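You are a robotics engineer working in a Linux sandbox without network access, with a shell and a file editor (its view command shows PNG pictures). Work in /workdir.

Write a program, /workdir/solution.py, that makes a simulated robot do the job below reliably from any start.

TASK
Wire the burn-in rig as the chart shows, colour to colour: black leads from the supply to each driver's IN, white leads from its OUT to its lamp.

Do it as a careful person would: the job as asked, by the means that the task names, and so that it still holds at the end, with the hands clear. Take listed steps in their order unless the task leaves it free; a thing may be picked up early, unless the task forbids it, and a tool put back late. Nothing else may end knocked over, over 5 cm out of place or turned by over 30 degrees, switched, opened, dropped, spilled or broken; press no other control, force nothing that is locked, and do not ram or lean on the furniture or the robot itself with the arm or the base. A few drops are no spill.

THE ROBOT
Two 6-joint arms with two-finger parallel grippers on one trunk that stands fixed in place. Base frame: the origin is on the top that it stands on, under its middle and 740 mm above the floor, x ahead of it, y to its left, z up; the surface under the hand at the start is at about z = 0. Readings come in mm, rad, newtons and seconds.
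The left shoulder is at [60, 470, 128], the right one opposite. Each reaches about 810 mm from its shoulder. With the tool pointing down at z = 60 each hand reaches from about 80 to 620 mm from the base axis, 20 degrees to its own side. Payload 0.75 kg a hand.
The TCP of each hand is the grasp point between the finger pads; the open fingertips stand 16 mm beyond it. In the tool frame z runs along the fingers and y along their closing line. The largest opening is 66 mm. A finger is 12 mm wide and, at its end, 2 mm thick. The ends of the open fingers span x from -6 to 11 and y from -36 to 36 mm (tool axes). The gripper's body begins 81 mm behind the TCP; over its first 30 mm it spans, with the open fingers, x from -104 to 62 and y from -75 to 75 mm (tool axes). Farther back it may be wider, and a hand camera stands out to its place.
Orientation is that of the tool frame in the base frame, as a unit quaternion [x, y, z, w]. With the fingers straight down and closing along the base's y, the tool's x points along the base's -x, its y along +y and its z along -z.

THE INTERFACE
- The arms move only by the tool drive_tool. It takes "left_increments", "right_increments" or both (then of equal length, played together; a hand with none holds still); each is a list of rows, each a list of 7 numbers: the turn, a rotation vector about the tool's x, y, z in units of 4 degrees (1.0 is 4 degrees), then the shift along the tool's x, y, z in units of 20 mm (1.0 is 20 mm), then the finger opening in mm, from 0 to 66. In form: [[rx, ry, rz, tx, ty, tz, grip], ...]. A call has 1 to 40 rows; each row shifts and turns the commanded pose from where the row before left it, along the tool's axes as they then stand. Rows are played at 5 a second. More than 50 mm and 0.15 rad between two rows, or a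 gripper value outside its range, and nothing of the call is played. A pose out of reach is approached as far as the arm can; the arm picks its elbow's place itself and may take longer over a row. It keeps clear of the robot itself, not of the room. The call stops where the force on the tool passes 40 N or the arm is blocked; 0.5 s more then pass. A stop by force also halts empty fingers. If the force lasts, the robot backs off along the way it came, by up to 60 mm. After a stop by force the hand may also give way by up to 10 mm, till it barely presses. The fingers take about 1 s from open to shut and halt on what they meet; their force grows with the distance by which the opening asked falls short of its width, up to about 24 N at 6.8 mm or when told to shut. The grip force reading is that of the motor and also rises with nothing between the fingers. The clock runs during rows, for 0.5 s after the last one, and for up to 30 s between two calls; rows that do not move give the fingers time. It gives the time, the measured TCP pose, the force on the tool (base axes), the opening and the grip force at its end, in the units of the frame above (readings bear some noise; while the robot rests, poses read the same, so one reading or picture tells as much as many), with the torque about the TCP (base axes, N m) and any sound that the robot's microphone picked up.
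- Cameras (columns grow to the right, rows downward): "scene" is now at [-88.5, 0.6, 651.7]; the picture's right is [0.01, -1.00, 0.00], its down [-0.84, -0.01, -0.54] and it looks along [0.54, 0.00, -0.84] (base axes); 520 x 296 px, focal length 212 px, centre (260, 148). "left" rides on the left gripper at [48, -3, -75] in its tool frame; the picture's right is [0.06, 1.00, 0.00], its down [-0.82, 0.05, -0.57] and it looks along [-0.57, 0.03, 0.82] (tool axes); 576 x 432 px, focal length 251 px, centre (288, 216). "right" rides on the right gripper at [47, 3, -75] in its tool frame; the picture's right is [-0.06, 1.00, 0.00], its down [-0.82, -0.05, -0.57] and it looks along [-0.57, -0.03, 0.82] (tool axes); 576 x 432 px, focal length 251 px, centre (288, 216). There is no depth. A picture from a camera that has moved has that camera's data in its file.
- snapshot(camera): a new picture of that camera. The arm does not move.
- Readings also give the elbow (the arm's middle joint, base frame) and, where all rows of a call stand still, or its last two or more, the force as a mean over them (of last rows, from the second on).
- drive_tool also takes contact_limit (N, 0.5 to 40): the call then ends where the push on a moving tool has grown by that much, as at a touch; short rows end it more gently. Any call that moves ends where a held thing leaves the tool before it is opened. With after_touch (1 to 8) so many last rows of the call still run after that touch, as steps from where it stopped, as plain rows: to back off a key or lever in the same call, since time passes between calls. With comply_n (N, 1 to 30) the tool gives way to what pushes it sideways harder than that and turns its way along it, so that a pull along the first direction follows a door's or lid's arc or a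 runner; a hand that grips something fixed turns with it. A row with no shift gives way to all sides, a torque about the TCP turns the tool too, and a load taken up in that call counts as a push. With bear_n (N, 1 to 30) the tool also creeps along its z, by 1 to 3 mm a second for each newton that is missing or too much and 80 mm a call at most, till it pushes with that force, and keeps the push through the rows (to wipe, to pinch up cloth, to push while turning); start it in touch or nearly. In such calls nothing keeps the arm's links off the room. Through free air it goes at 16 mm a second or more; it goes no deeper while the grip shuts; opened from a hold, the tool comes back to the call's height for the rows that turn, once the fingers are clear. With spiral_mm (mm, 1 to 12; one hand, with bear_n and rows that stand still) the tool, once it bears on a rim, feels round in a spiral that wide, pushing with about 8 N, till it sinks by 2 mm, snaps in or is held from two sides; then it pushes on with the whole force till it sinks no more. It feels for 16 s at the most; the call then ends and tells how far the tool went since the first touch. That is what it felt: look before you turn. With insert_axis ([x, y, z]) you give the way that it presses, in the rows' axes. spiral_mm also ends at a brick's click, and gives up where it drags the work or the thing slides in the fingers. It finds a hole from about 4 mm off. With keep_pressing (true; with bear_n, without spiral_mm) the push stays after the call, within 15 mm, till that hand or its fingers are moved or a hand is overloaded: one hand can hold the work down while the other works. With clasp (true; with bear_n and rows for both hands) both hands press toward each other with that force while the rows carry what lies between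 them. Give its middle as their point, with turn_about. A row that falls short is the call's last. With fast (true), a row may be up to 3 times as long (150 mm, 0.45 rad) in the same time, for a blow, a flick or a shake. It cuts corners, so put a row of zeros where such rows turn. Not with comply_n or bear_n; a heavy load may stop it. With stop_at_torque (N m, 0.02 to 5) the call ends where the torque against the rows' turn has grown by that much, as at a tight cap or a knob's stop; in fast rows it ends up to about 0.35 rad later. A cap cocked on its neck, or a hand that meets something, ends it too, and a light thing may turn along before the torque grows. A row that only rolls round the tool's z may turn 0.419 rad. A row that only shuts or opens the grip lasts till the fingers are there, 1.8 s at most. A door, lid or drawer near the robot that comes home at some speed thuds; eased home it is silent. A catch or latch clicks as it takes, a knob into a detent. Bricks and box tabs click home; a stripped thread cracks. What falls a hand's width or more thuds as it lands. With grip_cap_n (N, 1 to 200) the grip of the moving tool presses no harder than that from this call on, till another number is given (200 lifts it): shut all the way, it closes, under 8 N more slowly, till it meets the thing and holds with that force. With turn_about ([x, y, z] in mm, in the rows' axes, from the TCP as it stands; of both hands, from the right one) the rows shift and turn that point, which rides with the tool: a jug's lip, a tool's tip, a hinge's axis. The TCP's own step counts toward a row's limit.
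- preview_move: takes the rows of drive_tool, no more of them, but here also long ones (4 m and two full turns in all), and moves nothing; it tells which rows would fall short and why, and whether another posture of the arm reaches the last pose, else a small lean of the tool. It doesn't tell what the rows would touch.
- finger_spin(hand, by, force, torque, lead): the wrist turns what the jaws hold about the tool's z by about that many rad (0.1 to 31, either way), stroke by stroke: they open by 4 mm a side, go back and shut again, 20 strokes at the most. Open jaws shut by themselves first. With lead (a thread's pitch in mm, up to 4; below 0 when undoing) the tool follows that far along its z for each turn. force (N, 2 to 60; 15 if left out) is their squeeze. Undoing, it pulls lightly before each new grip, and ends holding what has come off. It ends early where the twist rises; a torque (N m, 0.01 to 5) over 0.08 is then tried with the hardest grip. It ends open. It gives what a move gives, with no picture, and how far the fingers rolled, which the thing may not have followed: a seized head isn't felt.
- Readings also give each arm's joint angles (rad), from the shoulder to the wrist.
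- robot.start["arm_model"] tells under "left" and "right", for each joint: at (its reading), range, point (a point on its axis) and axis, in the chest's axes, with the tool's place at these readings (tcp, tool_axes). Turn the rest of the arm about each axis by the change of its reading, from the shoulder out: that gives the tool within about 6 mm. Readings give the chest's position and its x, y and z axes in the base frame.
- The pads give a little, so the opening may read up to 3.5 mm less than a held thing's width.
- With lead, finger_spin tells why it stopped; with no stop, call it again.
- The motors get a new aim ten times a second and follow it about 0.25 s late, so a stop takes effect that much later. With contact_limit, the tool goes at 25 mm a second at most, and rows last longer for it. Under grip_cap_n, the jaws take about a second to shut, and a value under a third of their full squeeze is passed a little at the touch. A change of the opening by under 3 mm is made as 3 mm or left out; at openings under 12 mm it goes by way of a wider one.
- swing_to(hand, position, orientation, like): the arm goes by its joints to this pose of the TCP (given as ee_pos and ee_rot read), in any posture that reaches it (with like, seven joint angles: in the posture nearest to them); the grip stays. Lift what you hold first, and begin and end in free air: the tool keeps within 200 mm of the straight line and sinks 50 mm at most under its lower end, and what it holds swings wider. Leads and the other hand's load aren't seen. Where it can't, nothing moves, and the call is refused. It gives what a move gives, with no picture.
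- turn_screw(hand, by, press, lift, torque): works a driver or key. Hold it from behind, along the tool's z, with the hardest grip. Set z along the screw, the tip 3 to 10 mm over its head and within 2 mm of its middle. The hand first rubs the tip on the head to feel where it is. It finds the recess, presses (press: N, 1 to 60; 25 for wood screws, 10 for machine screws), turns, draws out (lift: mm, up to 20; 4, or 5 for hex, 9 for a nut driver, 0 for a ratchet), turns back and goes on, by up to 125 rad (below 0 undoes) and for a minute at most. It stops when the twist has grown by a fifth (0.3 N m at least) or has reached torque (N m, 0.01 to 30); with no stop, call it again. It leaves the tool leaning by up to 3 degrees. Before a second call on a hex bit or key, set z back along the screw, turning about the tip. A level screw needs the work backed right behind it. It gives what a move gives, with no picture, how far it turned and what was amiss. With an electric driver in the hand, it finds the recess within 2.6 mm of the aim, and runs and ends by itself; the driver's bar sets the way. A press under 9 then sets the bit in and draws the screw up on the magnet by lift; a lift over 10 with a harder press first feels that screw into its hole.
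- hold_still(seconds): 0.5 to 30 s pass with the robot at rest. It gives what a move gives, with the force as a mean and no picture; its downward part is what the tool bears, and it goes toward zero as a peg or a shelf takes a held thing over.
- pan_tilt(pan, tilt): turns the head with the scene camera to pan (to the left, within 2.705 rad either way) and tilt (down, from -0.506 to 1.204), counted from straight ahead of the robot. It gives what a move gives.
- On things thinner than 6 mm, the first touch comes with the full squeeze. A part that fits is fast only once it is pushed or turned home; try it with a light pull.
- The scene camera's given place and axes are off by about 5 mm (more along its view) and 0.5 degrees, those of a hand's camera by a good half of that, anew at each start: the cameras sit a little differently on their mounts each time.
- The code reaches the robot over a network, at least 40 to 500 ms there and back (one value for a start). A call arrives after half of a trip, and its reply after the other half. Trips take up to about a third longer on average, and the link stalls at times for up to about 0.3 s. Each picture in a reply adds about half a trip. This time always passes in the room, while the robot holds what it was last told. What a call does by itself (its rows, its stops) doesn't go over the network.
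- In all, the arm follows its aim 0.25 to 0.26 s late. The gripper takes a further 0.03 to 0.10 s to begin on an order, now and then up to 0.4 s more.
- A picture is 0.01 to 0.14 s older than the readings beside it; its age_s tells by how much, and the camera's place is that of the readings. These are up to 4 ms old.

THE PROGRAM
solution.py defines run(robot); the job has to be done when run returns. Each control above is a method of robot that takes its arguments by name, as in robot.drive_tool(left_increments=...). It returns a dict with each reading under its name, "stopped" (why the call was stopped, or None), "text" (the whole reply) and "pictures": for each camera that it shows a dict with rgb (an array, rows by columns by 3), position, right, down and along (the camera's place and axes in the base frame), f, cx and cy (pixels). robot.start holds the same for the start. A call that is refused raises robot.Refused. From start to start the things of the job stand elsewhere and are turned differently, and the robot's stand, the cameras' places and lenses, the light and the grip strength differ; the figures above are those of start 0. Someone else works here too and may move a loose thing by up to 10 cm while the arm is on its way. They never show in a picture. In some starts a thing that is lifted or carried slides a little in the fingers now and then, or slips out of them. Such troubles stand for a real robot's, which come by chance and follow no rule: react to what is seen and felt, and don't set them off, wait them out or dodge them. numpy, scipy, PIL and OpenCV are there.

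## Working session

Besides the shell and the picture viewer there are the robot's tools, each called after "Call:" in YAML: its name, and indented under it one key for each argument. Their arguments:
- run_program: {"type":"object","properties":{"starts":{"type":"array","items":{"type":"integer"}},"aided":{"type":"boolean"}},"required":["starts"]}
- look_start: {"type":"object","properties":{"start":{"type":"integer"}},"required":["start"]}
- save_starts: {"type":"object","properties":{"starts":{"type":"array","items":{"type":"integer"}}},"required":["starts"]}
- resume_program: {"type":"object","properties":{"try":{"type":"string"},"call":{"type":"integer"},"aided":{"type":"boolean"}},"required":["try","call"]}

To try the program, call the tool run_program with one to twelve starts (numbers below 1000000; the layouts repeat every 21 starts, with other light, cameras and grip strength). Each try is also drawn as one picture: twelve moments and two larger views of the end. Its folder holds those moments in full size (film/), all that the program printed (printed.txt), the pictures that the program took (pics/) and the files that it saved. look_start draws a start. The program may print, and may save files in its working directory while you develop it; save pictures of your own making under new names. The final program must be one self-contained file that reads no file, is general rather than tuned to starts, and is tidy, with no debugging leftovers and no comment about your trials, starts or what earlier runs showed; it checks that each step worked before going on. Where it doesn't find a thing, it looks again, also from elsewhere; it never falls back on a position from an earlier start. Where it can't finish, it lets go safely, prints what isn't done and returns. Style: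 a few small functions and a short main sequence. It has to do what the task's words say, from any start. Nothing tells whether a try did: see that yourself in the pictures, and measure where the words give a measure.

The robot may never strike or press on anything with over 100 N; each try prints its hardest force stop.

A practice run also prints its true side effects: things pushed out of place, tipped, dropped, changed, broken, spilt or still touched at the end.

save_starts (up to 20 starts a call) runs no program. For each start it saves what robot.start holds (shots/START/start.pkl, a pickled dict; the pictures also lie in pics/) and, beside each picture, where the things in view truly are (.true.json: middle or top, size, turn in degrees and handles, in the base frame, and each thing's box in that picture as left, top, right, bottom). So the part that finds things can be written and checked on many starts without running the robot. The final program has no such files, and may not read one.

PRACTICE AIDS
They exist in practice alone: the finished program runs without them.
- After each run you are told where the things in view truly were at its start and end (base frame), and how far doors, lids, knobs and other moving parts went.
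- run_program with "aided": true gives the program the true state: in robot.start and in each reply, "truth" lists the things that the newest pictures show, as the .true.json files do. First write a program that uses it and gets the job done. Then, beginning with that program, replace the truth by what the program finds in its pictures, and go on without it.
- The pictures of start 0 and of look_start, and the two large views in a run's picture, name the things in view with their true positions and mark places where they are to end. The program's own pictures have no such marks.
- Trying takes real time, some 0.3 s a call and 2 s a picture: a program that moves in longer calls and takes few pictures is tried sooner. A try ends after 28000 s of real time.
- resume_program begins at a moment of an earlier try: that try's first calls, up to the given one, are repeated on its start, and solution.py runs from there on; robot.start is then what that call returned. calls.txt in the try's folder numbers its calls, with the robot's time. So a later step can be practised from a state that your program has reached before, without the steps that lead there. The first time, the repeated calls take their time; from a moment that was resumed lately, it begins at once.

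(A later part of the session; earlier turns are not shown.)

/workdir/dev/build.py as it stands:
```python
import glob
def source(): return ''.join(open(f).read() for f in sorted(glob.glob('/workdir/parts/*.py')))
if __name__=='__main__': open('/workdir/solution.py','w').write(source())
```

```bash
cd /workdir && cat parts/c_rig.py parts/d_bench.py
```

```text
# The rig

def colour_masks(rgb):
    hue, vivid, value = cv2.split(cv2.cvtColor(cv2.GaussianBlur(rgb, (0, 0), 0.7) / np.float32(255), cv2.COLOR_RGB2HSV))
    return {name: np.uint8((vivid > 0.42) & (value > 0.14) & (abs(wrap(hue - own)) < 20)) for name, own in HUES.items()}


def find_holes(rgb):
    """The panel's colour and the pixel of each dark, convex spot inside a coloured area."""
    found, value = [], rgb.max(2).astype(float)
    for colour, mask in colour_masks(rgb).items():
        outlines, tree = cv2.findContours(mask, cv2.RETR_CCOMP, cv2.CHAIN_APPROX_NONE)
        for outline, links in zip(outlines, tree[0] if outlines else []):
            area = cv2.contourArea(outline)
            if links[3] < 0 or not 12 < area < 1200 or area < 0.9 * cv2.contourArea(cv2.convexHull(outline)):
                continue
            spot = cv2.drawContours(np.zeros_like(mask), [outline], -1, 1, -1)
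            around = np.median(value[cv2.dilate(spot, np.ones((5, 5))) > spot])
            if value[spot > 0].min() < 0.6 * around:
                moments = cv2.moments(np.clip(0.8 * around - value, 0, None) * spot)
                found.append((colour, np.array([moments["m10"], moments["m01"]]) / moments["m00"]))
    return found


def find_rig(robot):
    """The rig's place (x, y, yaw) before the robot and the colour of each socket, from the head's camera."""
    panels = np.array([[0, y + dy, z] for y in SOCKET_Y for dy in (-11, 11) for z in (20, 46)])
    bare = np.array([[-9, y, 0] for y in SOCKET_Y] + [[0, s * y, 30] for y in (288, 361, 435) for s in (-1, 1)])
    spots = grid(range(330, 540, 4), range(-200, 200, 4), [0])
    for pan, tilt in ((0, 1.0), (0, 0.8), (0.2, 0.9), (-0.2, 0.9)):
        robot.pan_tilt(pan=pan, tilt=tilt)
        view = View(robot.snapshot(camera="scene")["pictures"]["scene"])
        masks, best = np.float32(np.dstack(list(colour_masks(view.rgb).values()))), (0, None, [])
        for yaw in np.arange(-12, 13, 1.5):
            seen = sample(masks, view.pixels(spots[:, None] + np.vstack([panels, bare]) @ axes_of(yaw).T))
            shares = seen[:, :len(panels)].reshape(len(spots), 16, 4, 4).mean(2)
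            scores = shares.max(2).sum(1) - 0.7 * seen[:, len(panels):].sum((1, 2))
            if scores.max() > best[0]:
                best = scores.max(), [*spots[scores.argmax(), :2], yaw], shares[scores.argmax()].argmax(1)
        if best[0] > 10 and len(set(zip(best[2], TAKES, map(role, SOCKET_Y)))) == 16:
            return best[1], [list(HUES)[number] for number in best[2]]
    raise Trouble("the rig is not to be seen")


def role(y):
    return "supply" if abs(y) < 90 else "driver" if abs(y) < 280 else "lamp"


class Rig:
    """The rig, the arms placed in its frame, the sockets that hold a plug, and where their other plugs were left."""

    def __init__(self, robot, arms):
        self.arms, self.filled, self.left_at = arms, set(), {}
        place, self.colours = find_rig(robot)
        self.set_place(place)
        views = [(arm, view, find_holes(view.rgb)) for arm in arms for view in self.views_of_holes(arm)]
        for slack, within in ((0.2, 0.04), (0.04, 0.015), (0, 0.012)):
            misfits = self.calibrate([(arm, view, *self.match(arm.locate(view), holes, slack, within))
                                      for arm, view, holes in views], "soft_l1" if slack else "cauchy")
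        if len(misfits) < 80 or np.median(np.abs(misfits)) > 0.6:
            raise Trouble("the sockets are not seen well enough")

    def set_place(self, place):
        self.place, base = place, np.linalg.inv(frame([*place[:2], 0], axes_of(place[2])))
        for arm in self.arms:
            arm.aim, arm.base = base @ np.linalg.inv(arm.base) @ arm.aim, base
        self.mast = base[:2, 3]
        self.robot_parts = [(self.mast, 48)] + [(arm.foot, 104) for arm in self.arms]

    @staticmethod
    def views_of_holes(arm):
        for back, aside, height, yaw, pitch in ((150, 360, 130, 0, 10), (100, 300, 90, 35, 0), (100, 300, 90, -40, 0),
                                                (70, 230, 100, 0, -15), (220, 200, 70, 10, 30), (90, 130, 80, 40, 0),
                                                (90, 130, 80, -40, 0), (60, 60, 80, 0, 0), (200, 60, 130, 0, 10)):
            stance = np.array([-back, arm.sign * aside, height, yaw, pitch, 0])
            if arm.reaches(stance):
                arm.move(stance, rest=3)
                yield arm.look()
        arm.park()

    def match(self, view, holes, slack, within):
        """Sockets and their pixels, under the small turn of the camera that explains the most holes."""
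        if not holes:
            return [], []
        pixels = np.array([pixel for _, pixel in holes])
        seen, wanted = view.rays(pixels), unit(SOCKETS - view.pose[:3, 3])
        alike = np.array([[colour == own for own in self.colours] for colour, _ in holes])
        turns = [np.cross(seen[i], wanted[j]) for i, j in np.argwhere(alike & (seen @ wanted.T > np.cos(slack)))]
        options = []
        for turn in [np.zeros(3)] + turns:
            apart = np.where(alike, norm((seen @ spin(turn).T)[:, None] - wanted), 9)
            sockets = np.flatnonzero(apart.min(0) < within)
            options.append((len(sockets) - 3 * norm(turn), sockets, pixels[apart.argmin(0)[sockets]]))
        return max(options, key=lambda option: option[0])[1:]

    def calibrate(self, sightings, loss):
        """Fits the rig's place, the joints' offsets and the cameras' mounts; gives what is left over, in pixels."""
        spread = np.tile([0.03] * 6 + [3] * 3 + [0.006] * 3, 2)

        def misfits(values):
            self.set_place(values[:3])
            for arm, own in zip(self.arms, values[3:].reshape(2, 2, 6)):
                arm.offsets, arm.mount_error = own
            off = [(arm.locate(view).pixels(SOCKETS[sockets]) - pixels).ravel()
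                   for arm, view, sockets, pixels in sightings if len(sockets) > 1]
            return np.concatenate([0.5 * values[3:] / spread] + off)

        guess = np.concatenate([self.place] + [np.r_[arm.offsets, arm.mount_error] for arm in self.arms])
        return misfits(least_squares(misfits, guess, loss=loss, x_scale=np.r_[10, 10, 1, spread], max_nfev=25).x)[24:]

    def partner(self, socket):
        """The socket that the same lead has to go to."""
        return next(other for other in range(16) if other != socket
                    and (self.colours[other], TAKES[other]) == (self.colours[socket], TAKES[socket]))

    def arm_at(self, y):
        return self.arms[int(y < self.mast[1])]

    def empty(self, kind):
        return [socket for socket in range(16) if TAKES[socket] is kind and socket not in self.filled]

    def begun(self, kind):
        """The sockets of half wired leads, each with the place where the other plug should be."""
        return {socket: self.left_at.get(socket, BACKS[socket]) for socket in map(self.partner, self.empty(kind))
                if socket in self.filled}

    def near_loops(self, points, sockets, margin=10):
        """1 for points within the margin of the loops that these sockets' leads make, falling to 0 over 20 mm."""
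        distance = np.full(points.shape[:-1], np.inf)
        for socket in sockets:
            one, other = SOCKET_Y[socket], SOCKET_Y[self.partner(socket)]
            radius = max(abs(one - other) / 2, 40)
            straight = 35 + TAKES[socket].cable / 2 - 1.6 * radius
            off = np.hypot(excess(-points[..., 0] - straight), points[..., 1] - (one + other) / 2)
            distance = np.minimum(distance, off - radius)
        return np.clip(1 - (distance - margin) / 20, 0, 1)

    @property
    def due(self):
        """The kind of lead whose turn it is."""
        return BLACK if self.empty(BLACK) else WHITE

    @property
    def wired(self):
        return [socket for socket in self.filled if self.partner(socket) in self.filled]

    def name(self, socket):
        return f"the {self.colours[socket]} {role(SOCKET_Y[socket])}'s socket for the {TAKES[socket].name} lead"

    def blocks(self, stance, opening):
        """Whether a hand there would touch the rig, a seated plug or the robot itself, or come down on a loop."""
        up, across, out, side = grid(range(0, 97, 6), (0, 0.5, 1), (0, 1), (-1, 1)).T
        fingers = np.column_stack([-1 - 0.44 * up + across * (10 + 0.79 * up),
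                                   side * (opening / 2 + out * np.minimum(1 + 0.56 * up, 31)), 16 - up])
        body = np.vstack([grid((-104, -60, 68), (-20, 20), [-90]), grid((-30, 0, 30), (-75, 75), [-81])])
        points = carry(pose_of(stance), np.vstack([fingers, body]))
        x, y, z = points.T
        at_plug = (np.abs(y[:, None] - SOCKETS[list(self.filled), 1]) < 10).any(1)
        at_robot = np.any([norm(points[:, :2] - place) < radius for place, radius in self.robot_parts], 0)
        at_loop = (self.near_loops(points, self.filled, 0) > 0) & (norm(points - stance[:3]) > 70)
        return any((x > -2) & (z < 58) | at_plug & (x > -45) & (z < 45) | at_loop & (z < 40) | at_robot)

    def allows(self, arm, route, opening):
        stances = [*route] + [stance for leg in zip(route, route[1:]) for stance in arm.path(*leg, 100)[:-1]]
        return all(not self.blocks(stance, opening) and arm.reaches(stance) for stance in stances) \
            and arm.gets_through(lifted(route[0], 100), *route)


# The leads

End = namedtuple("End", "kind plug course far socket")


def line_of(end):
    return np.vstack([end.plug[:2], end.course[:, :2], end.far])


def same_lead(end, other):
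    return norm([end.plug[:2], end.far] - other.plug[:2]).min() < 1


class Bench:
    """The bench before the rig from above, a pixel to the mm: how much lighter than the bare top each spot is."""
    CORNER, SIZE = np.array([-680, -470]), (1360, 469)

    def __init__(self, views, rig):
        self.open = np.zeros(self.SIZE[::-1], np.float32)
        self.open[:, abs(np.arange(self.SIZE[0]) - self.pixels(rig.mast)[0]) < 560] = 1
        for place, radius in rig.robot_parts:
            cv2.circle(self.open, self.pixels(place).astype(int).tolist(), radius + 14, 0, -1)
        total = np.zeros((*self.open.shape, 4), np.float32)
        for view in views:
            self.add(view, total)
        self.seen = np.float32(total[..., 3] > 1e-6)
        ratios = cv2.GaussianBlur(total[..., :3] / np.maximum(total[..., 3:], 1e-6), (0, 0), 0.7)
        lighter, warmer = ratios.mean(2), cv2.GaussianBlur(ratios @ np.float32([1, -0.5, -0.5]), (0, 0), 1)
        self.shows = {BLACK: np.clip((warmer - lighter - 0.22) / 0.22, 0, 1),
                      WHITE: np.clip((lighter + warmer / 2 - 0.18) / 0.2, 0, 1)}
        self.tinted = np.float32(warmer > 0.03)
        self.taken = cv2.morphologyEx(self.tinted * (np.maximum(*self.shows.values()) > 0.4), cv2.MORPH_OPEN, np.ones((3, 3)))

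    def add(self, view, total):
        corners = grid((-20, 20), (-20, 20), [4]) + [*(view.pose[:2, 3] + 48 * view.pose[:2, 2]), 0]
        mapping = cv2.getPerspectiveTransform(np.float32(view.pixels(corners)), np.float32(self.pixels(corners)))
        trust = cv2.erode(cv2.warpPerspective(view.weights(), mapping, self.SIZE), np.ones((3, 3))) * self.open
        left, top, width, height = cv2.boundingRect(np.uint8(trust > 0))
        if width * height == 0:
            return
        window = np.s_[top:top + height, left:left + width]
        rgb, trust = np.float32(cv2.warpPerspective(view.rgb, mapping, self.SIZE)[window]), trust[window][..., None]
        small, known = rgb[::2, ::5], np.float32(trust[::2, ::5] > 0).repeat(3, 2)
        guessed = cv2.blur(small * known, (15, 25)) / np.maximum(cv2.blur(known, (15, 25)), 1e-6)
        bare = cv2.resize(cv2.medianBlur(np.where(known, small, guessed).astype(np.uint8), 21), (width, height))
        total[window] += np.dstack([np.log((rgb + 4) / (np.float32(bare) + 4)) * trust, trust])

    @classmethod
    def pixels(cls, points):
        return np.asarray(points, float)[..., 1::-1] - cls.CORNER

    def at(self, image, points):
        return sample(image, self.pixels(points))

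    def covered_by(self, ends, width):
        lines = [np.int32(self.pixels(line_of(end))) for end in ends]
        return cv2.polylines(np.zeros_like(self.seen), lines, False, 1, width)

    def crowding(self, spots, grip, margin):
        """How much lies where the fingers come down and close, at each spot (x, y, yaw)."""
        aside = np.linspace(grip.width / 2 + margin, grip.opening / 2 + 4, 4)
        return self.at(self.taken, lay(spots, grid(range(-12, 9, 2), np.r_[aside, -aside]))).mean(-1)

    def centred(self, kind, spot):
        """A spot (x, y, heading) moved sideways onto the middle of a cable, and how well that shows there."""
        spots = np.column_stack([lay(spot, grid([0], np.arange(-5, 5.1, 0.25))), [spot[2]] * 41])
        shows = self.at(self.shows[kind], lay(spots, grid(range(-8, 9, 2), (-1, 1)))).mean(1)
        return np.average(spots, 0, excess(shows - 0.7 * shows.max()) + 1e-6), shows.max()

    def room(self, end):
        """An image of the distance to the nearest thing other than this lead."""
        free = np.uint8((self.taken == 0) & (self.seen > 0))
        bodies = [lay(end.plug, [[-18, 0], [14, 0]]), lay(end.course[-1], [[4, 0], [36, 0]])]
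        cv2.polylines(free, [np.int32(self.pixels(end.course))], False, 1, 9)
        cv2.polylines(free, np.int32(self.pixels(bodies[:1 + (end.socket is None)])), False, 1, 24)
        return cv2.distanceTransform(free, cv2.DIST_L2, 3)

    def plug_likeness(self, kind, places):
        parts = ((1.0, grid(range(-11, 12, 3), (-5.5, -2, 2, 5.5))),
                 (0.4, grid(range(-40, -14, 4), [0])),
                 (-0.5, grid(range(-12, 13, 4), (-11, 11))),
                 (-0.4, grid((-27, -24, -21), (-6.5, 6.5))),
                 (-0.3, grid((27, 30), (-5, -2, 2, 5))),
                 (0.2 * kind.shade, grid((17, 20), (-3.5, 3.5))))
        corners = self.at(self.shows[kind], lay(places, grid((-9, 9), (-5, 5)))).min(-1)
        return sum(worth * self.at(self.shows[kind], lay(places, points)).mean(-1) for worth, points in parts) \
            + 0.3 * corners - 0.7 - 0.2 * (kind is WHITE)

    def plugs(self, kind):
        """Places (x, y, heading of the tip) of whatever looks like a plug, with a score of 1 at the best."""
        thick = cv2.GaussianBlur(self.shows[kind], (0, 0), 5)
        peaks = np.argwhere((thick > 0.6) & (thick >= cv2.dilate(thick, np.ones((13, 13)))))
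        found = []
        for peak in peaks + self.CORNER[::-1]:
            places = [*peak, 0] + grid(range(-8, 9, 2), range(-8, 9, 2), range(0, 360, 10))
            scores = self.plug_likeness(kind, places)
            ahead = np.abs(wrap(places[:, 2] - places[scores.argmax(), 2])) < 90
            for half in (ahead, ~ahead):
                near = places[half][scores[half].argmax()] + grid(*[np.arange(-2, 2.1, 0.5)] * 2, range(-8, 9, 2))
                fine = self.plug_likeness(kind, near)
                found.append((fine.max(), near[fine >= fine.max() - 0.02].mean(0)))
        kept = []
        for score, place in sorted(found, key=lambda item: -item[0]):
            known = any(norm((place - other)[:2]) < 11 and abs(wrap(place[2] - other[2])) < 60 for _, other in kept)
            if score > 0.42 and not known and lay(place, [[-RELIEF, 0], [RELIEF, 0]])[:, 0].max() < 2:
                kept.append((score, place))
        return kept

    def trace(self, kind, plug, known=()):
        """The likeliest courses of the cable from a plug's back, in steps of 10 mm, and each one's cost so far."""
        shows = np.minimum(1.3 * cv2.GaussianBlur(self.shows[kind], (0, 0), 1.2), 1)
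        shows = np.maximum(shows, 0.5 - self.seen) * (1 - 0.8 * self.covered_by(known, 9))
        paths = np.array([[[*lay(plug, [[-RELIEF, 0]])[0], plug[2] + 180, 0]]])
        for _ in range(kind.cable // 10):
            bends = np.tile([-32, -20, -13, -8, -4, 0, 4, 8, 13, 20, 32], len(paths))
            paths = paths.repeat(11, 0)
            last = paths[:, -1]
            step = 10 * towards(last[:, 2] + bends)
            miss = 1 - (self.at(shows, last[:, :2] + step) + self.at(shows, last[:, :2] + step / 2)) / 2
            after = last + np.column_stack([step, bends, miss + (bends / 20) ** 2])
            order = after[:, 3].argsort()
            cells = np.round(after[order, :3] / [2.5, 2.5, 6]) @ [1, 1e3, 1e6]
            order = order[np.sort(np.unique(cells, return_index=True)[1])[:400]]
            paths = np.concatenate([paths[order], after[order, None]], 1)
        return paths

    def joins(self, kind, plugs, begun):
        """Each way in which a plug may be joined to another one or to a socket: its cost, and its loose ends."""
        for score, plug in plugs:
            paths = self.trace(kind, plug)
            for other_score, other in plugs:
                off = paths[:, -1, :2] - lay(other, [[-RELIEF, 0]])
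                misfit = (off @ towards(other[2]) / 9) ** 2 + (off @ towards(other[2] + 90) / 4) ** 2 \
                    + (wrap(paths[:, -1, 2] - other[2]) / 15) ** 2
                costs = paths[:, -1, 3] + np.minimum(misfit, 9 + (norm(off) / 12) ** 2) + 6 * (2 - score - other_score)
                course = paths[costs.argmin(), :, :3]
                if costs.min() < 14 + 12 * (min(score, other_score) > 0.7):
                    yield costs.min(), [End(kind, plug, course, other[:2], None),
                                        End(kind, other, course[::-1] + [0, 0, 180], plug[:2], None)]
            for socket, expected in begun.items():
                chord = BACKS[socket] - paths[:, -11, :2]
                costs = paths[:, -11, 3] + ((norm(chord) - 88) / 14) ** 2 \
                    + (wrap(bearing(chord) - 0.6 * wrap(paths[:, -11, 2])) / 18) ** 2
                cost = 6 + min(costs.min(), 11) + 15 * (1 - score) + min(norm(plug[:2] - expected) / 30, 6)
                if cost < 28 and norm(plug[:2] - BACKS[socket]) < kind.cable + RELIEF + 10:
                    yield cost, [End(kind, plug, paths[costs.argmin(), :-10, :3], BACKS[socket], socket)]

    def leads(self, kind, begun):
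        """The loose ends of a kind; begun tells, for each socket of a half wired lead, where its other plug should be."""
        plugs, ends = self.plugs(kind), []
        for _, new in sorted(self.joins(kind, plugs, begun), key=lambda join: join[0]):
            if not any(norm((one.plug - old.plug)[:2]) < 11 or one.socket == old.socket is not None
                       for one, old in product(new, ends)):
                ends += new
        for score, plug in plugs:
            if score > 0.7 and not self.at(self.covered_by(ends, 14), plug) > 0:
                course = self.trace(kind, plug, ends)[0, :, :3]
                ends.append(End(kind, plug, course, lay(course[-1], [[RELIEF, 0]])[0], None))
        return ends


def views_across(rig, spot):
    """Up to two views of a spot (x, y, heading) on the bench, from places side by side."""
    arm, views = rig.arm_at(spot[1]), []
    outward = bearing(spot[:2] - arm.foot)
    yaw = outward + wrap(2 * (spot[2] - outward)) / 2
    for x, y in lay([*spot[:2], yaw], grid([45], (55, -55, 0))):
        stance = arm.above(np.r_[min(x, 10), y, yaw])
        if len(views) < 2 and rig.allows(arm, [stance], 66):
            arm.move(stance, rest=3)
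            views.append(arm.look())
    arm.park()
    return views


def height_near(place, end, other, views, benches):
    """The height of a cable on either side of the place where it meets another, from its parallax."""
    spots = end.course[norm(end.course[:, None, :2] - line_of(other)).min(1) > 9]
    base, heights = (views[0].pose[:2, 3] - views[1].pose[:2, 3]) / views[0].pose[2, 3], []
    for spot in spots[norm(spots[:, :2] - place).argsort()[:4]]:
        (first, sure), (second, also_sure) = (bench.centred(end.kind, spot) for bench in benches)
        across = towards(spot[2] + 90)
        if min(sure, also_sure) > 0.4 and abs(base @ across) > 0.15:
            heights.append((second - first)[:2] @ across / (base @ across))
    return np.median(heights or [np.nan])


def find_piles(rig, bench, ends):
    """Pairs of loose leads that cross, the upper one first. Of two that differ in colour, the lower shows a gap."""
    leads = [end for count, end in enumerate(ends)
             if end.socket is None and not any(same_lead(end, other) for other in ends[:count])]
    for pair in combinations(leads, 2):
        lines = [np.linspace(line[:-1], line[1:], 5, axis=1).reshape(-1, 2) for line in map(line_of, pair)]
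        apart = norm(lines[0][:, None] - lines[1])
        place = lines[0][apart.min(1).argmin()]
        if apart.min() > 4:
            continue
        if pair[0].kind is not pair[1].kind:
            levels = [3 * bench.at(bench.shows[end.kind], line[norm(line - place) < 12]).min() for end, line in zip(pair, lines)]
        else:
            views = views_across(rig, np.r_[place, pair[0].course[norm(pair[0].course[:, :2] - place).argmin(), 2]])
            benches = [Bench([view], rig) for view in views]
            levels = [height_near(place, *two, views, benches) if len(views) == 2 else 0 for two in (pair, pair[::-1])]
        if abs(levels[0] - levels[1]) > 0.6:
            yield pair if levels[0] > levels[1] else pair[::-1]
```

```bash
cd /workdir && cat parts/e_fit.py parts/f_plan.py
```

```text
# A plug from close by

def on_its_side(gap):
    return gap < OUTLINE[1] + OUTLINE[2] - 0.4


def plug_edges(kind, outline, lens, in_hand):
    """Short stretches of a plug's edges as seen from a lens above it: their points, and the way to the darker side."""
    length, width, height = outline
    along, dark = np.array([-0.8, 0, 0.8]), kind.shade
    front, back = (-height if way * lens[0] > length else height for way in (1, -1))
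    edges = []
    for side in (-1, 1):
        flank = (height - 1) * (-1 if side * lens[1] > width else 1)
        edges += [(grid(x + 2 * along, [side * width], [flank]), (0, side * dark, 0)) for x in (-7, 0, 8.5)]
        edges += [(grid([-length], side * (4.6 + 0.5 * along), [back]), (-dark, 0, 0))]
        if in_hand:
            edges += [(grid([1 - length], side * (y + along), [height + 0.4]), (1, 0, 0)) for y in (1, 2.5, 4)]
        if kind is BLACK:
            edges += [(grid([length], side * (4.4 + 0.8 * along), [front]), (-1, 0, 0))] * 2
            edges += [(grid([kind.tip - 0.7], side * (0.5 + 0.5 * along), [1.5]), (1, 0, 0))]
        else:
            edges += [(grid([length - 0.4], side * (5.6 + 0.3 * along), [front]), (1, 0, 0)),
                      (grid([kind.tip - 0.2], side * (2 + 1.5 * along), [front / 2]), (1, 0, 0)),
                      (grid(19.5 + 1.2 * along, [side * 4.7], [flank * 0.6]), (0, side, 0))]
    return (np.array(part, float) for part in zip(*edges))


def fit_plug(view, pictures, kind, pose, in_hand):
    """Shifts a plug's pose till its edges lie on those in the pictures. It may yaw on the bench and pitch in a hand."""
    spans, axis = ((6, 2, 8, 27), np.array([0, 1, 0])) if in_hand else ((7, 6, 0, 12), np.array([0, 0, 1]))
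    outline = np.take(OUTLINE, (0, 2, 1)) if on_its_side(view.gap) else OUTLINE
    points, darker = plug_edges(kind, outline, carry(np.linalg.inv(pose), view.pose[:3, 3]), in_hand)
    images = [cv2.GaussianBlur(np.float32(rgb), (0, 0), 0.7) / np.median(rgb) for rgb in pictures]

    def scores(shifts, turn, blur):
        pairs = np.stack([points + way * blur * darker[:, None] for way in (-1, 1)])
        pixels = view.pixels(carry(pose, pairs.reshape(-1, 3) @ spin(np.radians(turn) * axis).T + shifts[:, None]))
        sides = np.array([sample(image, pixels).reshape(-1, *pairs.shape).mean(3) for image in images])
        rises, (x, _, z) = sides[:, :, 0] - sides[:, :, 1], shifts.T
        unusual = (x / 3, (z - 0.15 * abs(turn)) / (1 + abs(turn) / 10), turn / 4)
        return np.log1p((excess(rises.mean(3)) + rises.std(3)) / 0.06).mean((0, 2)) \
            - 0.02 * sum(np.log1p(value ** 2) for value in unusual) - 0.04 * excess(z - 2 - abs(turn) / 4)

    best = np.zeros(4)
    for fine in (0.6, 0.15):
        steps = fine * np.array([1, 1, 2, 5])
        *ranges, turns = (at + np.arange(-count, count + 1) * step for at, count, step in zip(best, spans // steps, steps))
        shifts = grid(*ranges)
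        row, column = divmod(np.argmax([scores(shifts, turn, 0.25 + fine) for turn in turns]), len(shifts))
        best, spans = np.r_[shifts[column], turns[row]], np.minimum(spans, 1.6 * steps)
    return pose @ frame(best[:3], spin(np.radians(best[3]) * axis))


# What to do next

Grip = namedtuple("Grip", "width opening height leans")
BY_PLUG, BY_CABLE = Grip(14, 24, 1.0, (0, 12, -12, 22, -22)), Grip(4, 14, -0.7, (0, 12, -12, 22, -22, 32, -32))
Job = namedtuple("Job", "arm end grip spot route socket leaves")


def grasp_at(spot, grip, lean, above=0.0):
    """The stance that has the fingertips astride a spot (x, y, yaw), the lower one at the grip's height."""
    tips = np.r_[spot[:2], grip.height + above + (grip.width / 2 + 1) * abs(np.sin(np.radians(lean)))]
    return np.r_[tips + axes_of(spot[2], 0, lean) @ [-2, 0, 16], spot[2], 0, lean]


def unwound(plugs, fars, goals):
    """The headings of plugs, counted so that turning them to zero on the way to the goals puts no loop in the cable."""
    return wrap(plugs[..., 2], wrap(bearing(plugs[..., :2] - fars), bearing(goals - fars)))


def pointing_away(places, fars):
    return np.concatenate([places, bearing(places - fars)[..., None]], -1)


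def trailed(kind, fars, socket):
    """Where the far plugs of leads come to lie when the near ones go into the socket."""
    chord, length = fars - BACKS[socket], kind.cable + RELIEF
    return BACKS[socket] + unit(chord) * np.clip(norm(chord), 0.8 * length, 0.97 * length)[..., None]


def tries_at(spot, tried):
    return sum(norm((job.spot - spot)[:2]) < 15 for job in tried)


def intrusion(rig, lines, sockets):
    """How far each point of loose leads, from plug to plug, is in the way of these sockets' loops."""
    return rig.near_loops(lines, sockets, np.r_[25, [8] * (lines.shape[-2] - 2), 25])


class Choice:
    """The ways to go on with one loose end of a lead, and what each would cost. Half wired leads come first, then the
    black ones. A lead that lies under another would twist round it, and one under a loop would catch on it:
    so the upper lead goes first, and leads are moved off from where a loop is to be."""

    def __init__(self, rig, bench, end, ends, tried):
        self.rig, self.bench, self.end, self.tried = rig, bench, end, tried
        self.room, self.length, self.loose = bench.room(end), end.kind.cable + RELIEF, end.socket is None
        self.others = [other for other in ends if other.socket is None and not same_lead(end, other)]
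        self.sockets = self.open_sockets() if self.loose else [rig.partner(end.socket)]
        self.forbidden = bench.covered_by([other for other in self.others if end.kind is not other.kind is rig.due], 24)

    def open_sockets(self):
        """The sockets at which the lead may be begun: the leftmost leads go to the left."""
        rig, end = self.rig, self.end
        aside = [other.plug[1] + other.far[1] - end.plug[1] - end.far[1] for other in self.others if other.kind is end.kind]
        fresh = np.array([socket for socket in rig.empty(end.kind) if rig.partner(socket) not in rig.filled], int)
        sides = np.sign(SOCKETS[fresh, 1])
        return [int(socket) for socket, side in zip(fresh, sides) if sum(np.sign(aside) == side) < sum(sides == side)]

    def worn(self, spot, to_socket):
        alike = [job for job in self.tried if to_socket == (job.socket is not None)]
        return 4 * sum(norm([job.spot[:2], job.end.plug[:2]] - spot[:2]).min() < 15 for job in alike)

    def cramped(self, plugs):
        return excess(30 - self.bench.at(self.room, lay(plugs, [[-8, 0], [12, 0]])).min(-1)) / 7

    def awkwardness(self, plugs, fars, socket):
        """How badly plugs (x, y, heading) would lie for the arm that is to take them to the socket."""
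        rig, arm = self.rig, self.rig.arms[SOCKET_Y[socket] < 0]
        reach, from_mast = norm(plugs[..., :2] - arm.foot), plugs[..., :2] - rig.mast
        wrist = arm.swivel(plugs) + arm.sign * unwound(plugs, fars, BACKS[socket])
        beyond = [(plugs[..., 0] + 60) / 20, (reach - 545) / 20, (195 - reach) / 20, (145 - norm(from_mast)) / 20,
                  (abs(from_mast[..., 1]) - 500) / 8, (40 - from_mast[..., 0]) / 15, (abs(wrist) - 150) / 20]
        return 2 * np.sqrt(excess(beyond)).sum(0) + self.cramped(plugs) + 3 * rig.near_loops(plugs, rig.wired)

    def scraped(self, fars, after):
        """The cost of dragging the far plug, which hooks whatever lies in its way."""
        nearest = self.bench.at(self.room, np.linspace(fars, after, 16)[2:]).min(0)
        return 4 * excess(1 - nearest / 12) * np.minimum(norm(after - fars) / 30, 1) + norm(after - fars) / 200

    def sequel(self, plugs, fars, socket):
        """The cost of what follows when these plugs go into the socket: a cable that curls, a far plug that lies ill."""
        if not self.loose:
            return 0
        back, after = BACKS[socket], trailed(self.end.kind, fars, socket)
        heading = 180 + 1.3 * wrap(bearing(after - back) - 180)
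        nearest = norm(np.linspace(plugs[..., :2], back + 0 * fars, 7) - fars).min(0)
        awkward = self.awkwardness(np.concatenate([after, heading[..., None]], -1), back, self.rig.partner(socket))
        return awkward * (1.8 if self.end.kind is WHITE else 1) + 15 * excess(0.72 - norm(fars - back) / self.length) \
            + excess(90 - nearest) / 30 + self.scraped(fars, after) + norm(plugs[..., :2] - back) / 500

    def hindrance(self, plugs, fars, lines):
        """How hard the lead would be to wire from there, and how much it would be in the way of loops and leads."""
        rig, orders = self.rig, [(plugs, fars), (pointing_away(fars, plugs[..., :2]), plugs[..., :2])]
        wiring = np.min([self.awkwardness(*order, socket) + self.sequel(*order, socket)
                         for order in orders[:1 + self.loose] for socket in self.sockets], 0)
        if not self.loose:
            return wiring
        near, clear = intrusion(rig, lines, rig.wired + rig.empty(rig.due)), self.bench.at(self.room, lines)
        crossings = excess(18 - clear).sum(-1) / 40 + excess(12 - clear.min(-1)) / 5
        return wiring * (1 if self.end.kind is rig.due else 0.4) + 5 * near.max(-1) + 8 * near.mean(-1) \
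            + crossings + 4 * self.bench.at(self.forbidden, lines).max(-1)

    def crowded(self):
        """The cost of pinching the plug itself; beside another plug the fingers have no room."""
        beside = lay(self.end.plug, [[-2, -13], [-2, 13]])
        wedged = any(norm(beside - place).min() < 15 for other in self.others for place in (other.plug[:2], other.far))
        return 4 * self.bench.crowding(self.end.plug, BY_PLUG, 6) + 20 * wedged

    def options(self, piles):
        """Pairs of a cost and of the jobs that go with it. Piles are pairs of an upper and a lower lead."""
        rig, end = self.rig, self.end
        covers, buried = (any(same_lead(end, pile[level]) for pile in piles) for level in (0, 1))
        turn = -40 if not self.loose else 0 if end.kind is rig.due else 40
        caged = rig.near_loops(end.plug, rig.wired, -10)
        for socket in self.sockets:
            covered = max([intrusion(rig, line_of(other), [socket]).max() for other in self.others], default=0)
            cost = self.sequel(end.plug, end.far, socket) + self.loose * (covered + 16 * (covered == 1) + 6 * caged) + 20 * buried
            yield turn + cost + 1.5 * self.crowded() + self.worn(end.plug, True), self.carry(socket)
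        turn = min(turn, 0 if intrusion(rig, line_of(end), rig.empty(rig.due)).max() == 1 else 3 if covers else 40)
        turn += 3 + 14 * (buried + caged) + self.worn(end.plug, False) + 0.7 * sum(job.socket is None for job in self.tried)
        for arm in rig.arms:
            if self.sockets and norm(end.course[:12, :2] - arm.foot).min() < 580:
                gain, places = self.better_places(arm)
                for grip, extra in ((BY_PLUG, self.crowded()), (BY_CABLE, 3 if end.kind is WHITE else 1.5)):
                    yield turn + extra + 14 / (1 + excess(gain)), self.shift(arm, grip, places)

    def carry(self, socket):
        """A job that takes the plug straight to the socket, if there is a way."""
        end, y = self.end, SOCKET_Y[socket]
        spot = np.r_[end.plug[:2], unwound(end.plug, end.far, BACKS[socket])]
        arms = sorted(self.rig.arms, key=lambda arm: -arm.sign * y)
        for lean, arm, roll in product((0, 6, -6, 11, -11), arms, (0, 15, 25) if end.kind is BLACK else [0]):
            grasp, front = grasp_at(spot, BY_PLUG, lean), np.array([-75, y, CARRY_HEIGHT, 0, 0, -arm.sign * roll])
            slackened = lifted(grasp) + (front - lifted(grasp)) * [0.3, 0.3, 0, 0, 0, 1]
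            route = [grasp, lifted(grasp), slackened, front]
            if arm.reaches(np.r_[-5, y, 47, front[3:]]) and self.rig.allows(arm, route, BY_PLUG.opening):
                yield Job(arm, end, BY_PLUG, spot, route, socket, trailed(end.kind, end.far, socket))
                return

    def better_places(self, arm):
        """Places for the plug where the lead would be less of a hindrance, the best first, and what the best gains."""
        end, loose = self.end, self.loose
        moves = grid(range(-340, 341, 20), range(-340, 341, 20), (-30, 0, 30))
        moves = moves[(norm(moves[:, :2]) > 35) & (norm(moves[:, :2]) < 345)]
        chord, before = end.plug[:2] + moves[:, :2] - end.far, wrap(bearing(end.plug[:2] - end.far), end.plug[2])
        plugs = np.column_stack([end.far + chord, wrap(bearing(chord), before) + moves[:, 2]])
        span, reach = norm(chord) / (self.length + RELIEF * loose), norm(plugs[:, :2] - arm.foot)
        fars = end.far + chord * (excess(1 - 0.98 / span) * loose)[:, None]
        slack = 15 * excess(0.96 - span) if loose else 5 * excess(0.88 - span) + 200 * excess(span - 0.93)
        costs = self.hindrance(plugs, fars, np.linspace(plugs[:, :2], fars, 32, axis=1)) + self.cramped(plugs) + slack \
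            + self.scraped(end.far, fars) + norm(moves[:, :2]) / 250 + abs(moves[:, 2]) / 100 \
            + abs(plugs[:, 2] - end.plug[2]) / 120 + excess(reach - 555) + excess(190 - reach)
        gains = self.hindrance(end.plug, end.far, line_of(end)) + 0.5 - costs
        best = np.argsort(costs)[:60]
        return gains.max(), plugs[best[gains[best] > min(gains.max() / 2, gains.max() - 1)]]

    def holds(self, arm, grip):
        """Spots (x, y, yaw) and leans at which the arm might pinch the lead, the best first."""
        holds = []
        for steps, spot in enumerate([self.end.plug] if grip is BY_PLUG else self.end.course[1:14]):
            crowding, swivel = self.bench.crowding(spot, grip, 6), arm.swivel(spot)
            cost = 20 * crowding + steps / 5 + self.worn(spot, False) + 2 * self.rig.near_loops(spot, self.rig.wired)
            for lean, turn in product(grip.leans, (0, 180, -180, 360, -360)):
                yaw = wrap(spot[2]) + turn
                if (grip is BY_PLUG or crowding < 0.2) and abs(swivel + arm.sign * yaw) < 170:
                    holds.append((cost + abs(lean) / 25 + abs(swivel + arm.sign * yaw) / 300, np.r_[spot[:2], yaw], lean))
        return [hold[1:] for hold in sorted(holds, key=lambda hold: hold[0])]

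    def shift(self, arm, grip, places):
        """Jobs that pinch the lead and lay it down with its plug at one of the places, lifting its slack on the way."""
        end, offered = self.end, []
        for spot, lean in self.holds(arm, grip):
            grasp = grasp_at(spot, grip, lean)
            if len(offered) > 1 or any(norm(spot[:2] - other) < 15 for other in offered) \
                    or not self.rig.allows(arm, [grasp, lifted(grasp)], grip.opening):
                continue
            for place in places:
                turn = place[2] - end.plug[2]
                moved = np.r_[lay([*place[:2], turn], [spot[:2] - end.plug[:2]])[0], spot[2] + turn]
                goal = grasp_at(moved, grip, lean if grip is BY_CABLE else lean / 2, above=2.5)
                slack = norm(spot[:2] - end.far) ** 2 - norm((spot + moved)[:2] / 2 - end.far) ** 2
                crest = lifted((grasp + goal) / 2, np.clip(0.85 * np.sqrt(excess(slack)), CARRY_HEIGHT, 180))
                route = [grasp, lifted(grasp), crest, lifted(goal), goal]
                if self.rig.allows(arm, route[1:], grip.opening):
                    offered.append(spot[:2])
                    yield Job(arm, end, grip, spot, route, None, place[:2])
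                    break


def jobs(rig, bench, tried):
    """Things to do, the best first. No lead is begun while another of its kind is half wired."""
    ends = [end for kind in (BLACK, WHITE) if rig.empty(kind)
            for end in bench.leads(kind, rig.begun(kind))[:len(rig.empty(kind))]]
    piles = list(find_piles(rig, bench, ends))
    options = [option for end in ends for option in Choice(rig, bench, end, ends, tried).options(piles)]
    for _, offers in sorted(options, key=lambda option: option[0]):
        yield from (job for job in offers if job.socket is None or job.end.socket is not None or not rig.begun(job.end.kind))
```

```bash
cd /workdir && cat parts/g_act.py
```

```text
# Doing it

def sweep(rig):
    views = []
    for arm in rig.arms:
        for aside in range(24, 520, 82):
            arm.move(arm.station(225, aside, 180, -90, -2.5 - aside / 45), step=44, rest=3)
            views.append(arm.look())
        arm.park()
    return Bench(views, rig)


def look_closely(rig, job):
    """The job's spot as it is now, and how much lies in the fingers' way there."""
    job.arm.move(job.arm.above(job.spot), rest=3)
    view, kind = job.arm.look(), job.end.kind
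    near = Bench([view], rig)
    if job.grip is BY_PLUG:
        pose = fit_plug(view, [view.rgb], kind, frame([*job.spot[:2], 6], axes_of(job.end.plug[2])), in_hand=False)
        spot = np.r_[pose[:2, 3], job.spot[2] + wrap(bearing(pose[:2, 0]) - job.end.plug[2])]
        if near.at(np.maximum(near.tinted, near.shows[kind]), lay(spot, grid(range(-10, 11, 2), range(-5, 6)))).mean() < 0.82:
            raise Trouble("a plug is no longer where it was")
    else:
        spot, shows = near.centred(kind, job.spot)
        if shows < 0.4:
            return spot, 1.0
    return spot, near.crowding(spot, job.grip, 5)


def take_hold(arm, grasp, grip):
    arm.grip = grip.opening
    arm.move(lifted(grasp, 90))
    arm.settle(lifted(grasp, grasp[2] + 17), tolerance=1.3, step=15)
    for opening in (8, 0) if grip is BY_CABLE else [0]:
        arm.move(grasp, step=3)
        arm.ease()
        arm.fingers(opening, rest=6)


def check_hold(arm, grip, slack=0.0):
    if not grip.width - 3.5 < arm.gap < grip.width + slack:
        raise Trouble(f"the {arm.side} hand holds {arm.gap:.1f} mm and not {grip.width}")


def let_go(arm, grip):
    arm.fingers(grip.opening)
    back = arm.stance - np.r_[15 * arm.pose[:3, 2] + [2, 0, 0], 0, 0, 0]
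    arm.move(back, lifted(back, 105), step=20)


def roll_over(rig, arm, spot, way):
    """Lays down a plug that was lying on its side, so far turned that it tips onto its face."""
    for lean, turn in product((50 * way, -50 * way), (0, 25, -25)):
        goal = grasp_at(spot + [0, 0, turn], BY_PLUG, lean, above=5)
        if rig.allows(arm, [lifted(goal, 50), goal], BY_PLUG.opening):
            arm.move(lifted(arm.stance, 50), lifted(goal, 50), goal, step=10)
            break
    let_go(arm, BY_PLUG)


def holes_at(rig, view, socket):
    """Where on the rig's face this view shows the socket's hole, if it does."""
    lens = view.pose[:3, 3]
    rays = [view.rays(pixel) for colour, pixel in find_holes(view.rgb) if colour == rig.colours[socket]]
    return [place for place in (lens - ray * lens[0] / ray[0] for ray in rays) if norm(place - SOCKETS[socket]) < 3]


class Insertion:
    """A plug before its socket; held is the plug's pose in the tool's frame."""

    def __init__(self, arm, socket, roll, held):
        self.arm, self.socket, self.roll, self.held = arm, socket, roll, held
        self.kind, self.hole = TAKES[socket], SOCKETS[socket]

    @property
    def depth(self):
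        return carry(self.arm.pose @ self.held, [self.kind.tip, 0, 0])[0]

    def at(self, depth, aside=0.0, up=0.0):
        """The stance that has the plug straight, with its tip so deep in the hole."""
        plug = frame(self.hole + [depth - self.kind.tip, aside, up], axes_of(0, 0, self.roll))
        return stance_of(plug @ np.linalg.inv(self.held))

    def line_up(self, rig):
        """Finds the hole, and the plug between the fingers: it is what two views before the rig have in common."""
        self.arm.move(self.at(-36), step=15, rest=2)
        farther = self.arm.look()
        self.arm.settle(self.at(-10), step=6)
        check_hold(self.arm, BY_PLUG)
        view = self.arm.look()
        self.hole = next(iter(holes_at(rig, view, self.socket)), self.hole)
        plug = fit_plug(view, [view.rgb, farther.rgb], self.kind, view.tool @ self.held, in_hand=True)
        self.held = np.linalg.inv(view.tool) @ plug
        if not -13 < self.at(0)[4] < 32:
            raise Trouble("a plug sits askew in the fingers")

    def feel(self):
        """Touches the face and rubs in growing circles till the tip drops into the hole."""
        self.arm.move(self.at(-8), step=4)
        self.arm.settle(self.at(-3), tolerance=0.8, step=2)
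        self.arm.move(self.at(1), step=2, push=(2, 0, 0))
        for radius in (1, 2, 3):
            if self.depth < 3:
                circle = [self.at(1.5, *radius * towards(angle)) for angle in range(0, 361, 30)]
                self.arm.drive(self.arm.aims(circle + [self.at(1.5)], push=(4, 0, 0)))

    def press(self):
        """Pushes harder and harder till the plug snaps home, then eases off. Tells whether it did."""
        for force in (4, 8, 10, 12, 14, 16, 18):
            self.arm.move(self.at(self.depth + 2), push=(force, 0, 0), rest=2)
            if "snap" in self.arm.heard or force >= 12 and self.depth < 2.5:
                break
        self.arm.ease()
        return "snap" in self.arm.heard


def seat(rig, insertion):
    for _ in range(2):
        insertion.line_up(rig)
        insertion.feel()
        if insertion.press():
            return rig.filled.add(insertion.socket)
        insertion.arm.move(insertion.at(-8), step=4)
    raise Trouble(f"the plug does not go into {rig.name(insertion.socket)}")


def do(rig, job, spot, above, attempt):
    """Picks up at the spot, then seats the plug or lays the lead down. After a mishap it puts back what it holds."""
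    arm, grasp = job.arm, grasp_at(spot, job.grip, job.route[0][5], above)
    slack = 0 if job.socket is not None else 1.5 if job.grip is BY_PLUG else 3
    take_hold(arm, grasp, job.grip)
    check_hold(arm, job.grip, slack)
    if job.end.kind is WHITE and job.socket is not None and on_its_side(arm.gap):
        roll_over(rig, arm, spot, (1, -1, -1, 1)[attempt % 4])
        raise Trouble("a flat plug lay on its side")
    held = carry(np.linalg.inv(arm.pose), [*spot[:2], 6 + abs(grasp[5]) / 10]) * [1, 0, 1]
    try:
        arm.move(lifted(grasp), *job.route[2:], step=20)
        check_hold(arm, job.grip, slack)
        if job.socket is not None:
            seat(rig, Insertion(arm, job.socket, job.route[-1][5], frame(held, DOWN)))
    except Trouble:
        if arm.gap > 1.5:
            back, passed = np.r_[min(arm.stance[0], -45), arm.stance[1:]], norm(job.route - arm.stance).argmin()
            arm.move(back, lifted(back, max(back[2], CARRY_HEIGHT)), *job.route[:passed][:0:-1], lifted(grasp),
                     grasp + [0, 0, 3, 0, 0, 0], step=20)
        raise
    rig.left_at[job.socket if job.end.socket is None else job.end.socket] = job.leaves
    let_go(arm, job.grip)


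def advance(rig, tried):
    """Seats one more plug, or else moves a lead so that it can be done. At a spot tried before it is less choosy."""
    earlier = tried[:]
    for job in jobs(rig, sweep(rig), earlier):
        if not tries_at(job.spot, tried[len(earlier):]):
            tried.append(job)
            spot, crowding = look_closely(rig, job)
            if job.grip is BY_PLUG or crowding < 0.07 + 0.04 * tries_at(job.spot, earlier):
                above = 2.5 * (job.grip is BY_PLUG and crowding > 0.04)
                return do(rig, job, spot, above, attempt=sum(other.socket is not None for other in earlier))
            job.arm.park()
    raise Trouble("no lead can be taken hold of")


def inspect(rig):
    """Looks at each filled socket, and counts it as empty again if its hole shows."""
    for arm in rig.arms:
        for socket in [socket for socket in sorted(rig.filled) if rig.arm_at(SOCKET_Y[socket]) is arm]:
            arm.move(np.array([-65, SOCKET_Y[socket], 95, 0, 0, 0]), rest=3)
            if holes_at(rig, arm.look(), socket):
                rig.filled.remove(socket)
        arm.park()


def stand_clear(arms):
    """Lets go and parks the arms, at a second or third try if need be."""
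    for arm in arms * 3:
        if norm(arm.stance - arm.home) > 30:
            with suppress(Trouble):
                if arm.stance[2] < 85:
                    arm.fingers(BY_PLUG.opening)
                    arm.move(lifted(arm.stance, 105), step=20)
                arm.park()
            with suppress(Trouble):
                arm.anchor()


def wire(rig):
    tried, most, setbacks = [], 0, 0
    while len(rig.filled) < 16 and setbacks < 20:
        for arm in rig.arms:
            arm.heard = ""
        try:
            advance(rig, tried)
        except Trouble as trouble:
            print(f"Looking again: {trouble}")
        stand_clear(rig.arms)
        if len(rig.filled) == 16 or setbacks == 8 or any("pop" in arm.heard for arm in rig.arms):
            with suppress(Trouble):
                inspect(rig)
            stand_clear(rig.arms)
        setbacks += 1
        if len(rig.filled) > most:
            tried, most, setbacks = [], len(rig.filled), 0


def run(robot):
    arms, rig = [Arm(robot, side) for side in ("left", "right")], None
    try:
        stand_clear(arms)
        rig = Rig(robot, arms)
        wire(rig)
    except Trouble as trouble:
        print(f"Stopping: {trouble}")
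        stand_clear(arms)
    missing = [rig.name(socket) for socket in range(16) if socket not in rig.filled] if rig else ["any socket"]
    print("Not done: no plug is in " + ", ".join(missing) if missing else "All eight leads are plugged in.")
```

```bash
cd /workdir && cp -r parts /tmp/parts_v6 && python3 dev/build.py && wc solution.py && grep -n "open(\|import " solution.py; cat dev/wrap.py; cat dev/cyc.py; cat dev/benches.py
```

```text
 1171  7403 60263 solution.py
6:from collections import namedtuple
7:from contextlib import suppress
8:from itertools import combinations, product
10:import cv2
11:import numpy as np
12:from scipy.optimize import least_squares
13:from scipy.spatial.transform import Rotation
"""Runs the parts with logging."""
import sys,pickle,time,traceback,types
sys.path.insert(0,'/workdir/dev')
import numpy as np,cv2
def make(src):
    G={'__name__':'sol'}; exec(src,G)
    np.set_printoptions(precision=1,suppress=True,linewidth=220)
    OUT=open('detail.txt','w'); FINE=open('fine.txt','w'); LOG=dict(views=[],cycles=[]); S=types.SimpleNamespace(rig=None,ends=[],n=0,calls=0)
    def say(*a): print(*a,file=OUT,flush=True); print(*a,file=FINE,flush=True)
    def caller():
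        f=sys._getframe(2)
        while f.f_code.co_name in('drive','order','aims','ease','follow','move','settle','fingers','w','look','<genexpr>','<listcomp>'): f=f.f_back
        return f.f_code.co_name
    def wrap(obj,name,after=None,before=None):
        get=(lambda:obj[name]) if isinstance(obj,dict) else (lambda:getattr(obj,name))
        try: f=get()
        except (KeyError,AttributeError): return
        def w(*a,**k):
            if before: before(*a,**k)
            try: r=f(*a,**k)
            except G['Trouble'] as t:
                if not getattr(t,'told',0): t.told=1; say('  TROUBLE in',name,':',t)
                raise
            if after: after(r,*a,**k)
            return r
        obj.__setitem__(name,w) if isinstance(obj,dict) else setattr(obj,name,w)
    Arm=G['Arm']
    def looked(v,arm):
        v.tag=caller(); v.n=len(LOG['views']); v.cycle=S.n; v.side=arm.side; v.truth=S.truth; d=dict(v.__dict__); cv2.imwrite('v%04d.png'%v.n,d.pop('rgb')[:,:,::-1]); LOG['views'].append(d)
    wrap(Arm,'look',looked)
    def took(r,arm,reply):
        if hasattr(arm,'mount'):
            t=caller()
            print('    ',reply['time'],t,arm.side[0],arm.stance,arm.gap,reply[arm.side+'_wrist_force'],reply.get('heard',''),reply['stopped'] or '',file=FINE,flush=True)
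            if 'short' in reply['text']: say('  SHORT',reply['text'][:300])
            if reply.get('heard') and 'snap' not in str(reply.get('heard')): say('  heard',reply['heard'],t)
    wrap(Arm,'take',took); wrap(Arm,'drive'); wrap(Arm,'gets_through',lambda r,arm,*g:r or say('  no way',arm.side[0],g[min(1,len(g)-1)],g[-1])); wrap(Arm,'move')
    def draw(b,ends,job):
        lay=G['lay']; im=np.dstack([110+140*b.shows[G['WHITE']]-110*b.shows[G['BLACK']]]*3)*(0.6+0.4*b.seen[...,None]); im=im.astype('uint8').copy()
        P=[[-13,-7],[13,-7],[22,0],[13,7],[-13,7]]
        for e in ends:
            cv2.polylines(im,[b.pixels(e.course).astype('int32')],False,(0,0,255) if e.socket is None else (0,255,255))
            cv2.polylines(im,[b.pixels(lay(e.plug,P)).astype('int32')],True,(0,255,0))
        for u,l in S.piles: cv2.polylines(im,[b.pixels(l.course).astype('int32')],False,(255,80,0),2)
        for s in S.rig.filled: cv2.circle(im,b.pixels(G['SOCKETS'][s]-[5,0,0]).astype(int).tolist(),5,(0,200,0),-1)
        if job:
            cv2.circle(im,b.pixels(job.leaves).astype(int).tolist(),6,(0,128,255),-1)
            cv2.polylines(im,[b.pixels(np.array(job.route)[:,:2]).astype('int32')],False,(255,255,0) if job.socket is not None else (255,0,255),2); cv2.circle(im,b.pixels(job.spot).astype(int).tolist(),10,(255,255,0),1)
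        im=im[::-1,::-1].copy(); cv2.putText(im,str(S.n),(10,40),0,1.3,(0,255,255),3); cv2.imwrite('bench%02d.png'%S.n,im)
    def begin(rig,*a): S.rig=rig; S.n+=1; S.ends=[]; S.piles=[]; LOG['cycles'].append(dict(n=S.n,filled=set(rig.filled))); say('== cycle',S.n,'filled',len(rig.filled),'t',rig.arms[0].reply['time'],'call',S.calls,'real %d'%(time.time()-S.t0))
    def swept(b,rig): S.bench=b; draw(b,[],None)
    wrap(G,'sweep',swept,begin)
    def leads(r,b,kind,*a): S.ends+=r; say('  leads',kind.name,len(r),[G['SOCKET_Y'][e.socket] for e in r if e.socket is not None]); draw(b,S.ends,None)
    wrap(G['Bench'],'leads',leads)
    def job(rig,j,*a): say('  job',j.arm.side[0],j.end.kind.name,'plug' if j.grip is G['BY_PLUG'] else 'cable',j.spot,'lean',j.route[0][5],'->',G['SOCKET_Y'][j.socket] if j.socket is not None else 'shift',j.route[-1][[0,1,3,5]]); draw(S.bench,S.ends,j)
    wrap(G,'height_near',lambda r,p,e,*a:say('   height',p,e.plug,'%.1f'%r))
    fp=G['find_piles']
    def piles(*a):
        S.piles=list(fp(*a))
        for u,l in S.piles: say('  pile',u.kind.name,u.plug[:2],'on',l.kind.name,l.plug[:2])
        draw(S.bench,S.ends,None); return S.piles
    G['find_piles']=piles
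    wrap(G,'look_closely',lambda r,rig,j,*a:say('   close',r[0]-j.spot,'crowding %.2f'%r[1]),job)
    wrap(G,'take_hold',lambda r,arm,g,*a,**k:say('   held',arm.gap,'off',arm.stance-g))
    wrap(G,'roll_over',lambda r,rig,arm,*a:say('   rolled',r,arm.stance,arm.gap)); wrap(G,'check_hold'); wrap(G,'seat'); wrap(G,'advance'); wrap(G,'do')
    
    wrap(G,'inspect',lambda r,rig:say('   inspected',len(rig.filled))); wrap(G,'stand_clear')
    I=G['Insertion']
    wrap(I,'line_up',lambda r,i,v:say('   in hand',S.held[:3,3],'->',i.held[:3,3],'pitch %.0f'%i.at(0)[4],'gap',i.arm.gap,'hole',i.hole-G['SOCKETS'][i.socket]),lambda i,r:setattr(S,'held',i.held))
    wrap(I,'feel',lambda r,i:say('   felt %.1f'%i.depth))
    wrap(I,'press',lambda r,i:say('   press',r,'%.1f'%i.depth,i.arm.reply[i.arm.side+'_wrist_force']))
    wrap(I,'learn_from_miss',lambda r,i,v:say('   learnt',i.held))
    def run(robot):
        S.t0=time.time(); S.truth=None
        class R:
            start=robot.start; Refused=robot.Refused
            def __getattr__(s,n):
                def f(**k):
                    S.calls+=1; r=getattr(robot,n)(**k)
                    if n=='snapshot': S.truth=r.get('truth')
                    return r
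                return f
        try: G['run'](R())
        finally:
            if S.rig: LOG.update(place=S.rig.place,colours=S.rig.colours,start=robot.start,par=[(a.offsets,a.mount_error) for a in S.rig.arms])
            pickle.dump(LOG,open('log.pkl','wb')); say('end real %d cpu %d'%(time.time()-S.t0,time.process_time()))
    return run
"""Replays the perception and the choice of a logged cycle: cyc.py RUN CYCLE..."""
from lg import *
def bench_of(L,V,rig,n):
    rig.filled=set(L['cycles'][n-1]['filled'])
    return Bench([v for v in V if v.cycle==n and v.tag=='sweep'],rig)
if __name__=='__main__':
    L,V,rig=load(sys.argv[1]); ims=[]
    for n in map(int,sys.argv[2:]):
        b=bench_of(L,V,rig,n); ends=[]
        for k in(BLACK,WHITE):
            if rig.empty(k):
                print(n,k.name,'plugs',[(round(s,2),p) for s,p in b.plugs(k)])
                es=b.leads(k,rig.begun(k)); ends+=es
                for e in es: print('   ',e.plug,e.far,e.socket)
        ims.append(draw(b,ends))
    mont(ims,1,'dev/m0.png',1 if len(ims)<3 else .7)
import sys,glob; sys.path.insert(0,'/workdir/dev')
from mont import *
r=sys.argv[1]; part=sys.argv[2]
sl={'l':np.s_[:360,100:800],'r':np.s_[:360,560:1260],'m':np.s_[:360,330:1030],'a':np.s_[:430,100:1260]}[part]
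ks=[k for a in sys.argv[3:] for k in (range(int(a.split('-')[0]),int(a.split('-')[-1])+1))]
ims=[]
for k in ks:
    im=cv2.imread(f'runs/{r}/bench%02d.png'%k)[sl][:,:,::-1].copy(); cv2.putText(im,str(k),(10,im.shape[0]-10),0,1.3,(255,255,0),3); ims.append(im)
n=len(ims); w=ims[0].shape[1]; cols=(2 if n<=4 else 3 if n<=9 else 4) if w<800 else (2 if n<=8 else 3)
mont(ims,cols,'dev/m0.png',min(1,1500/cols/w))
```

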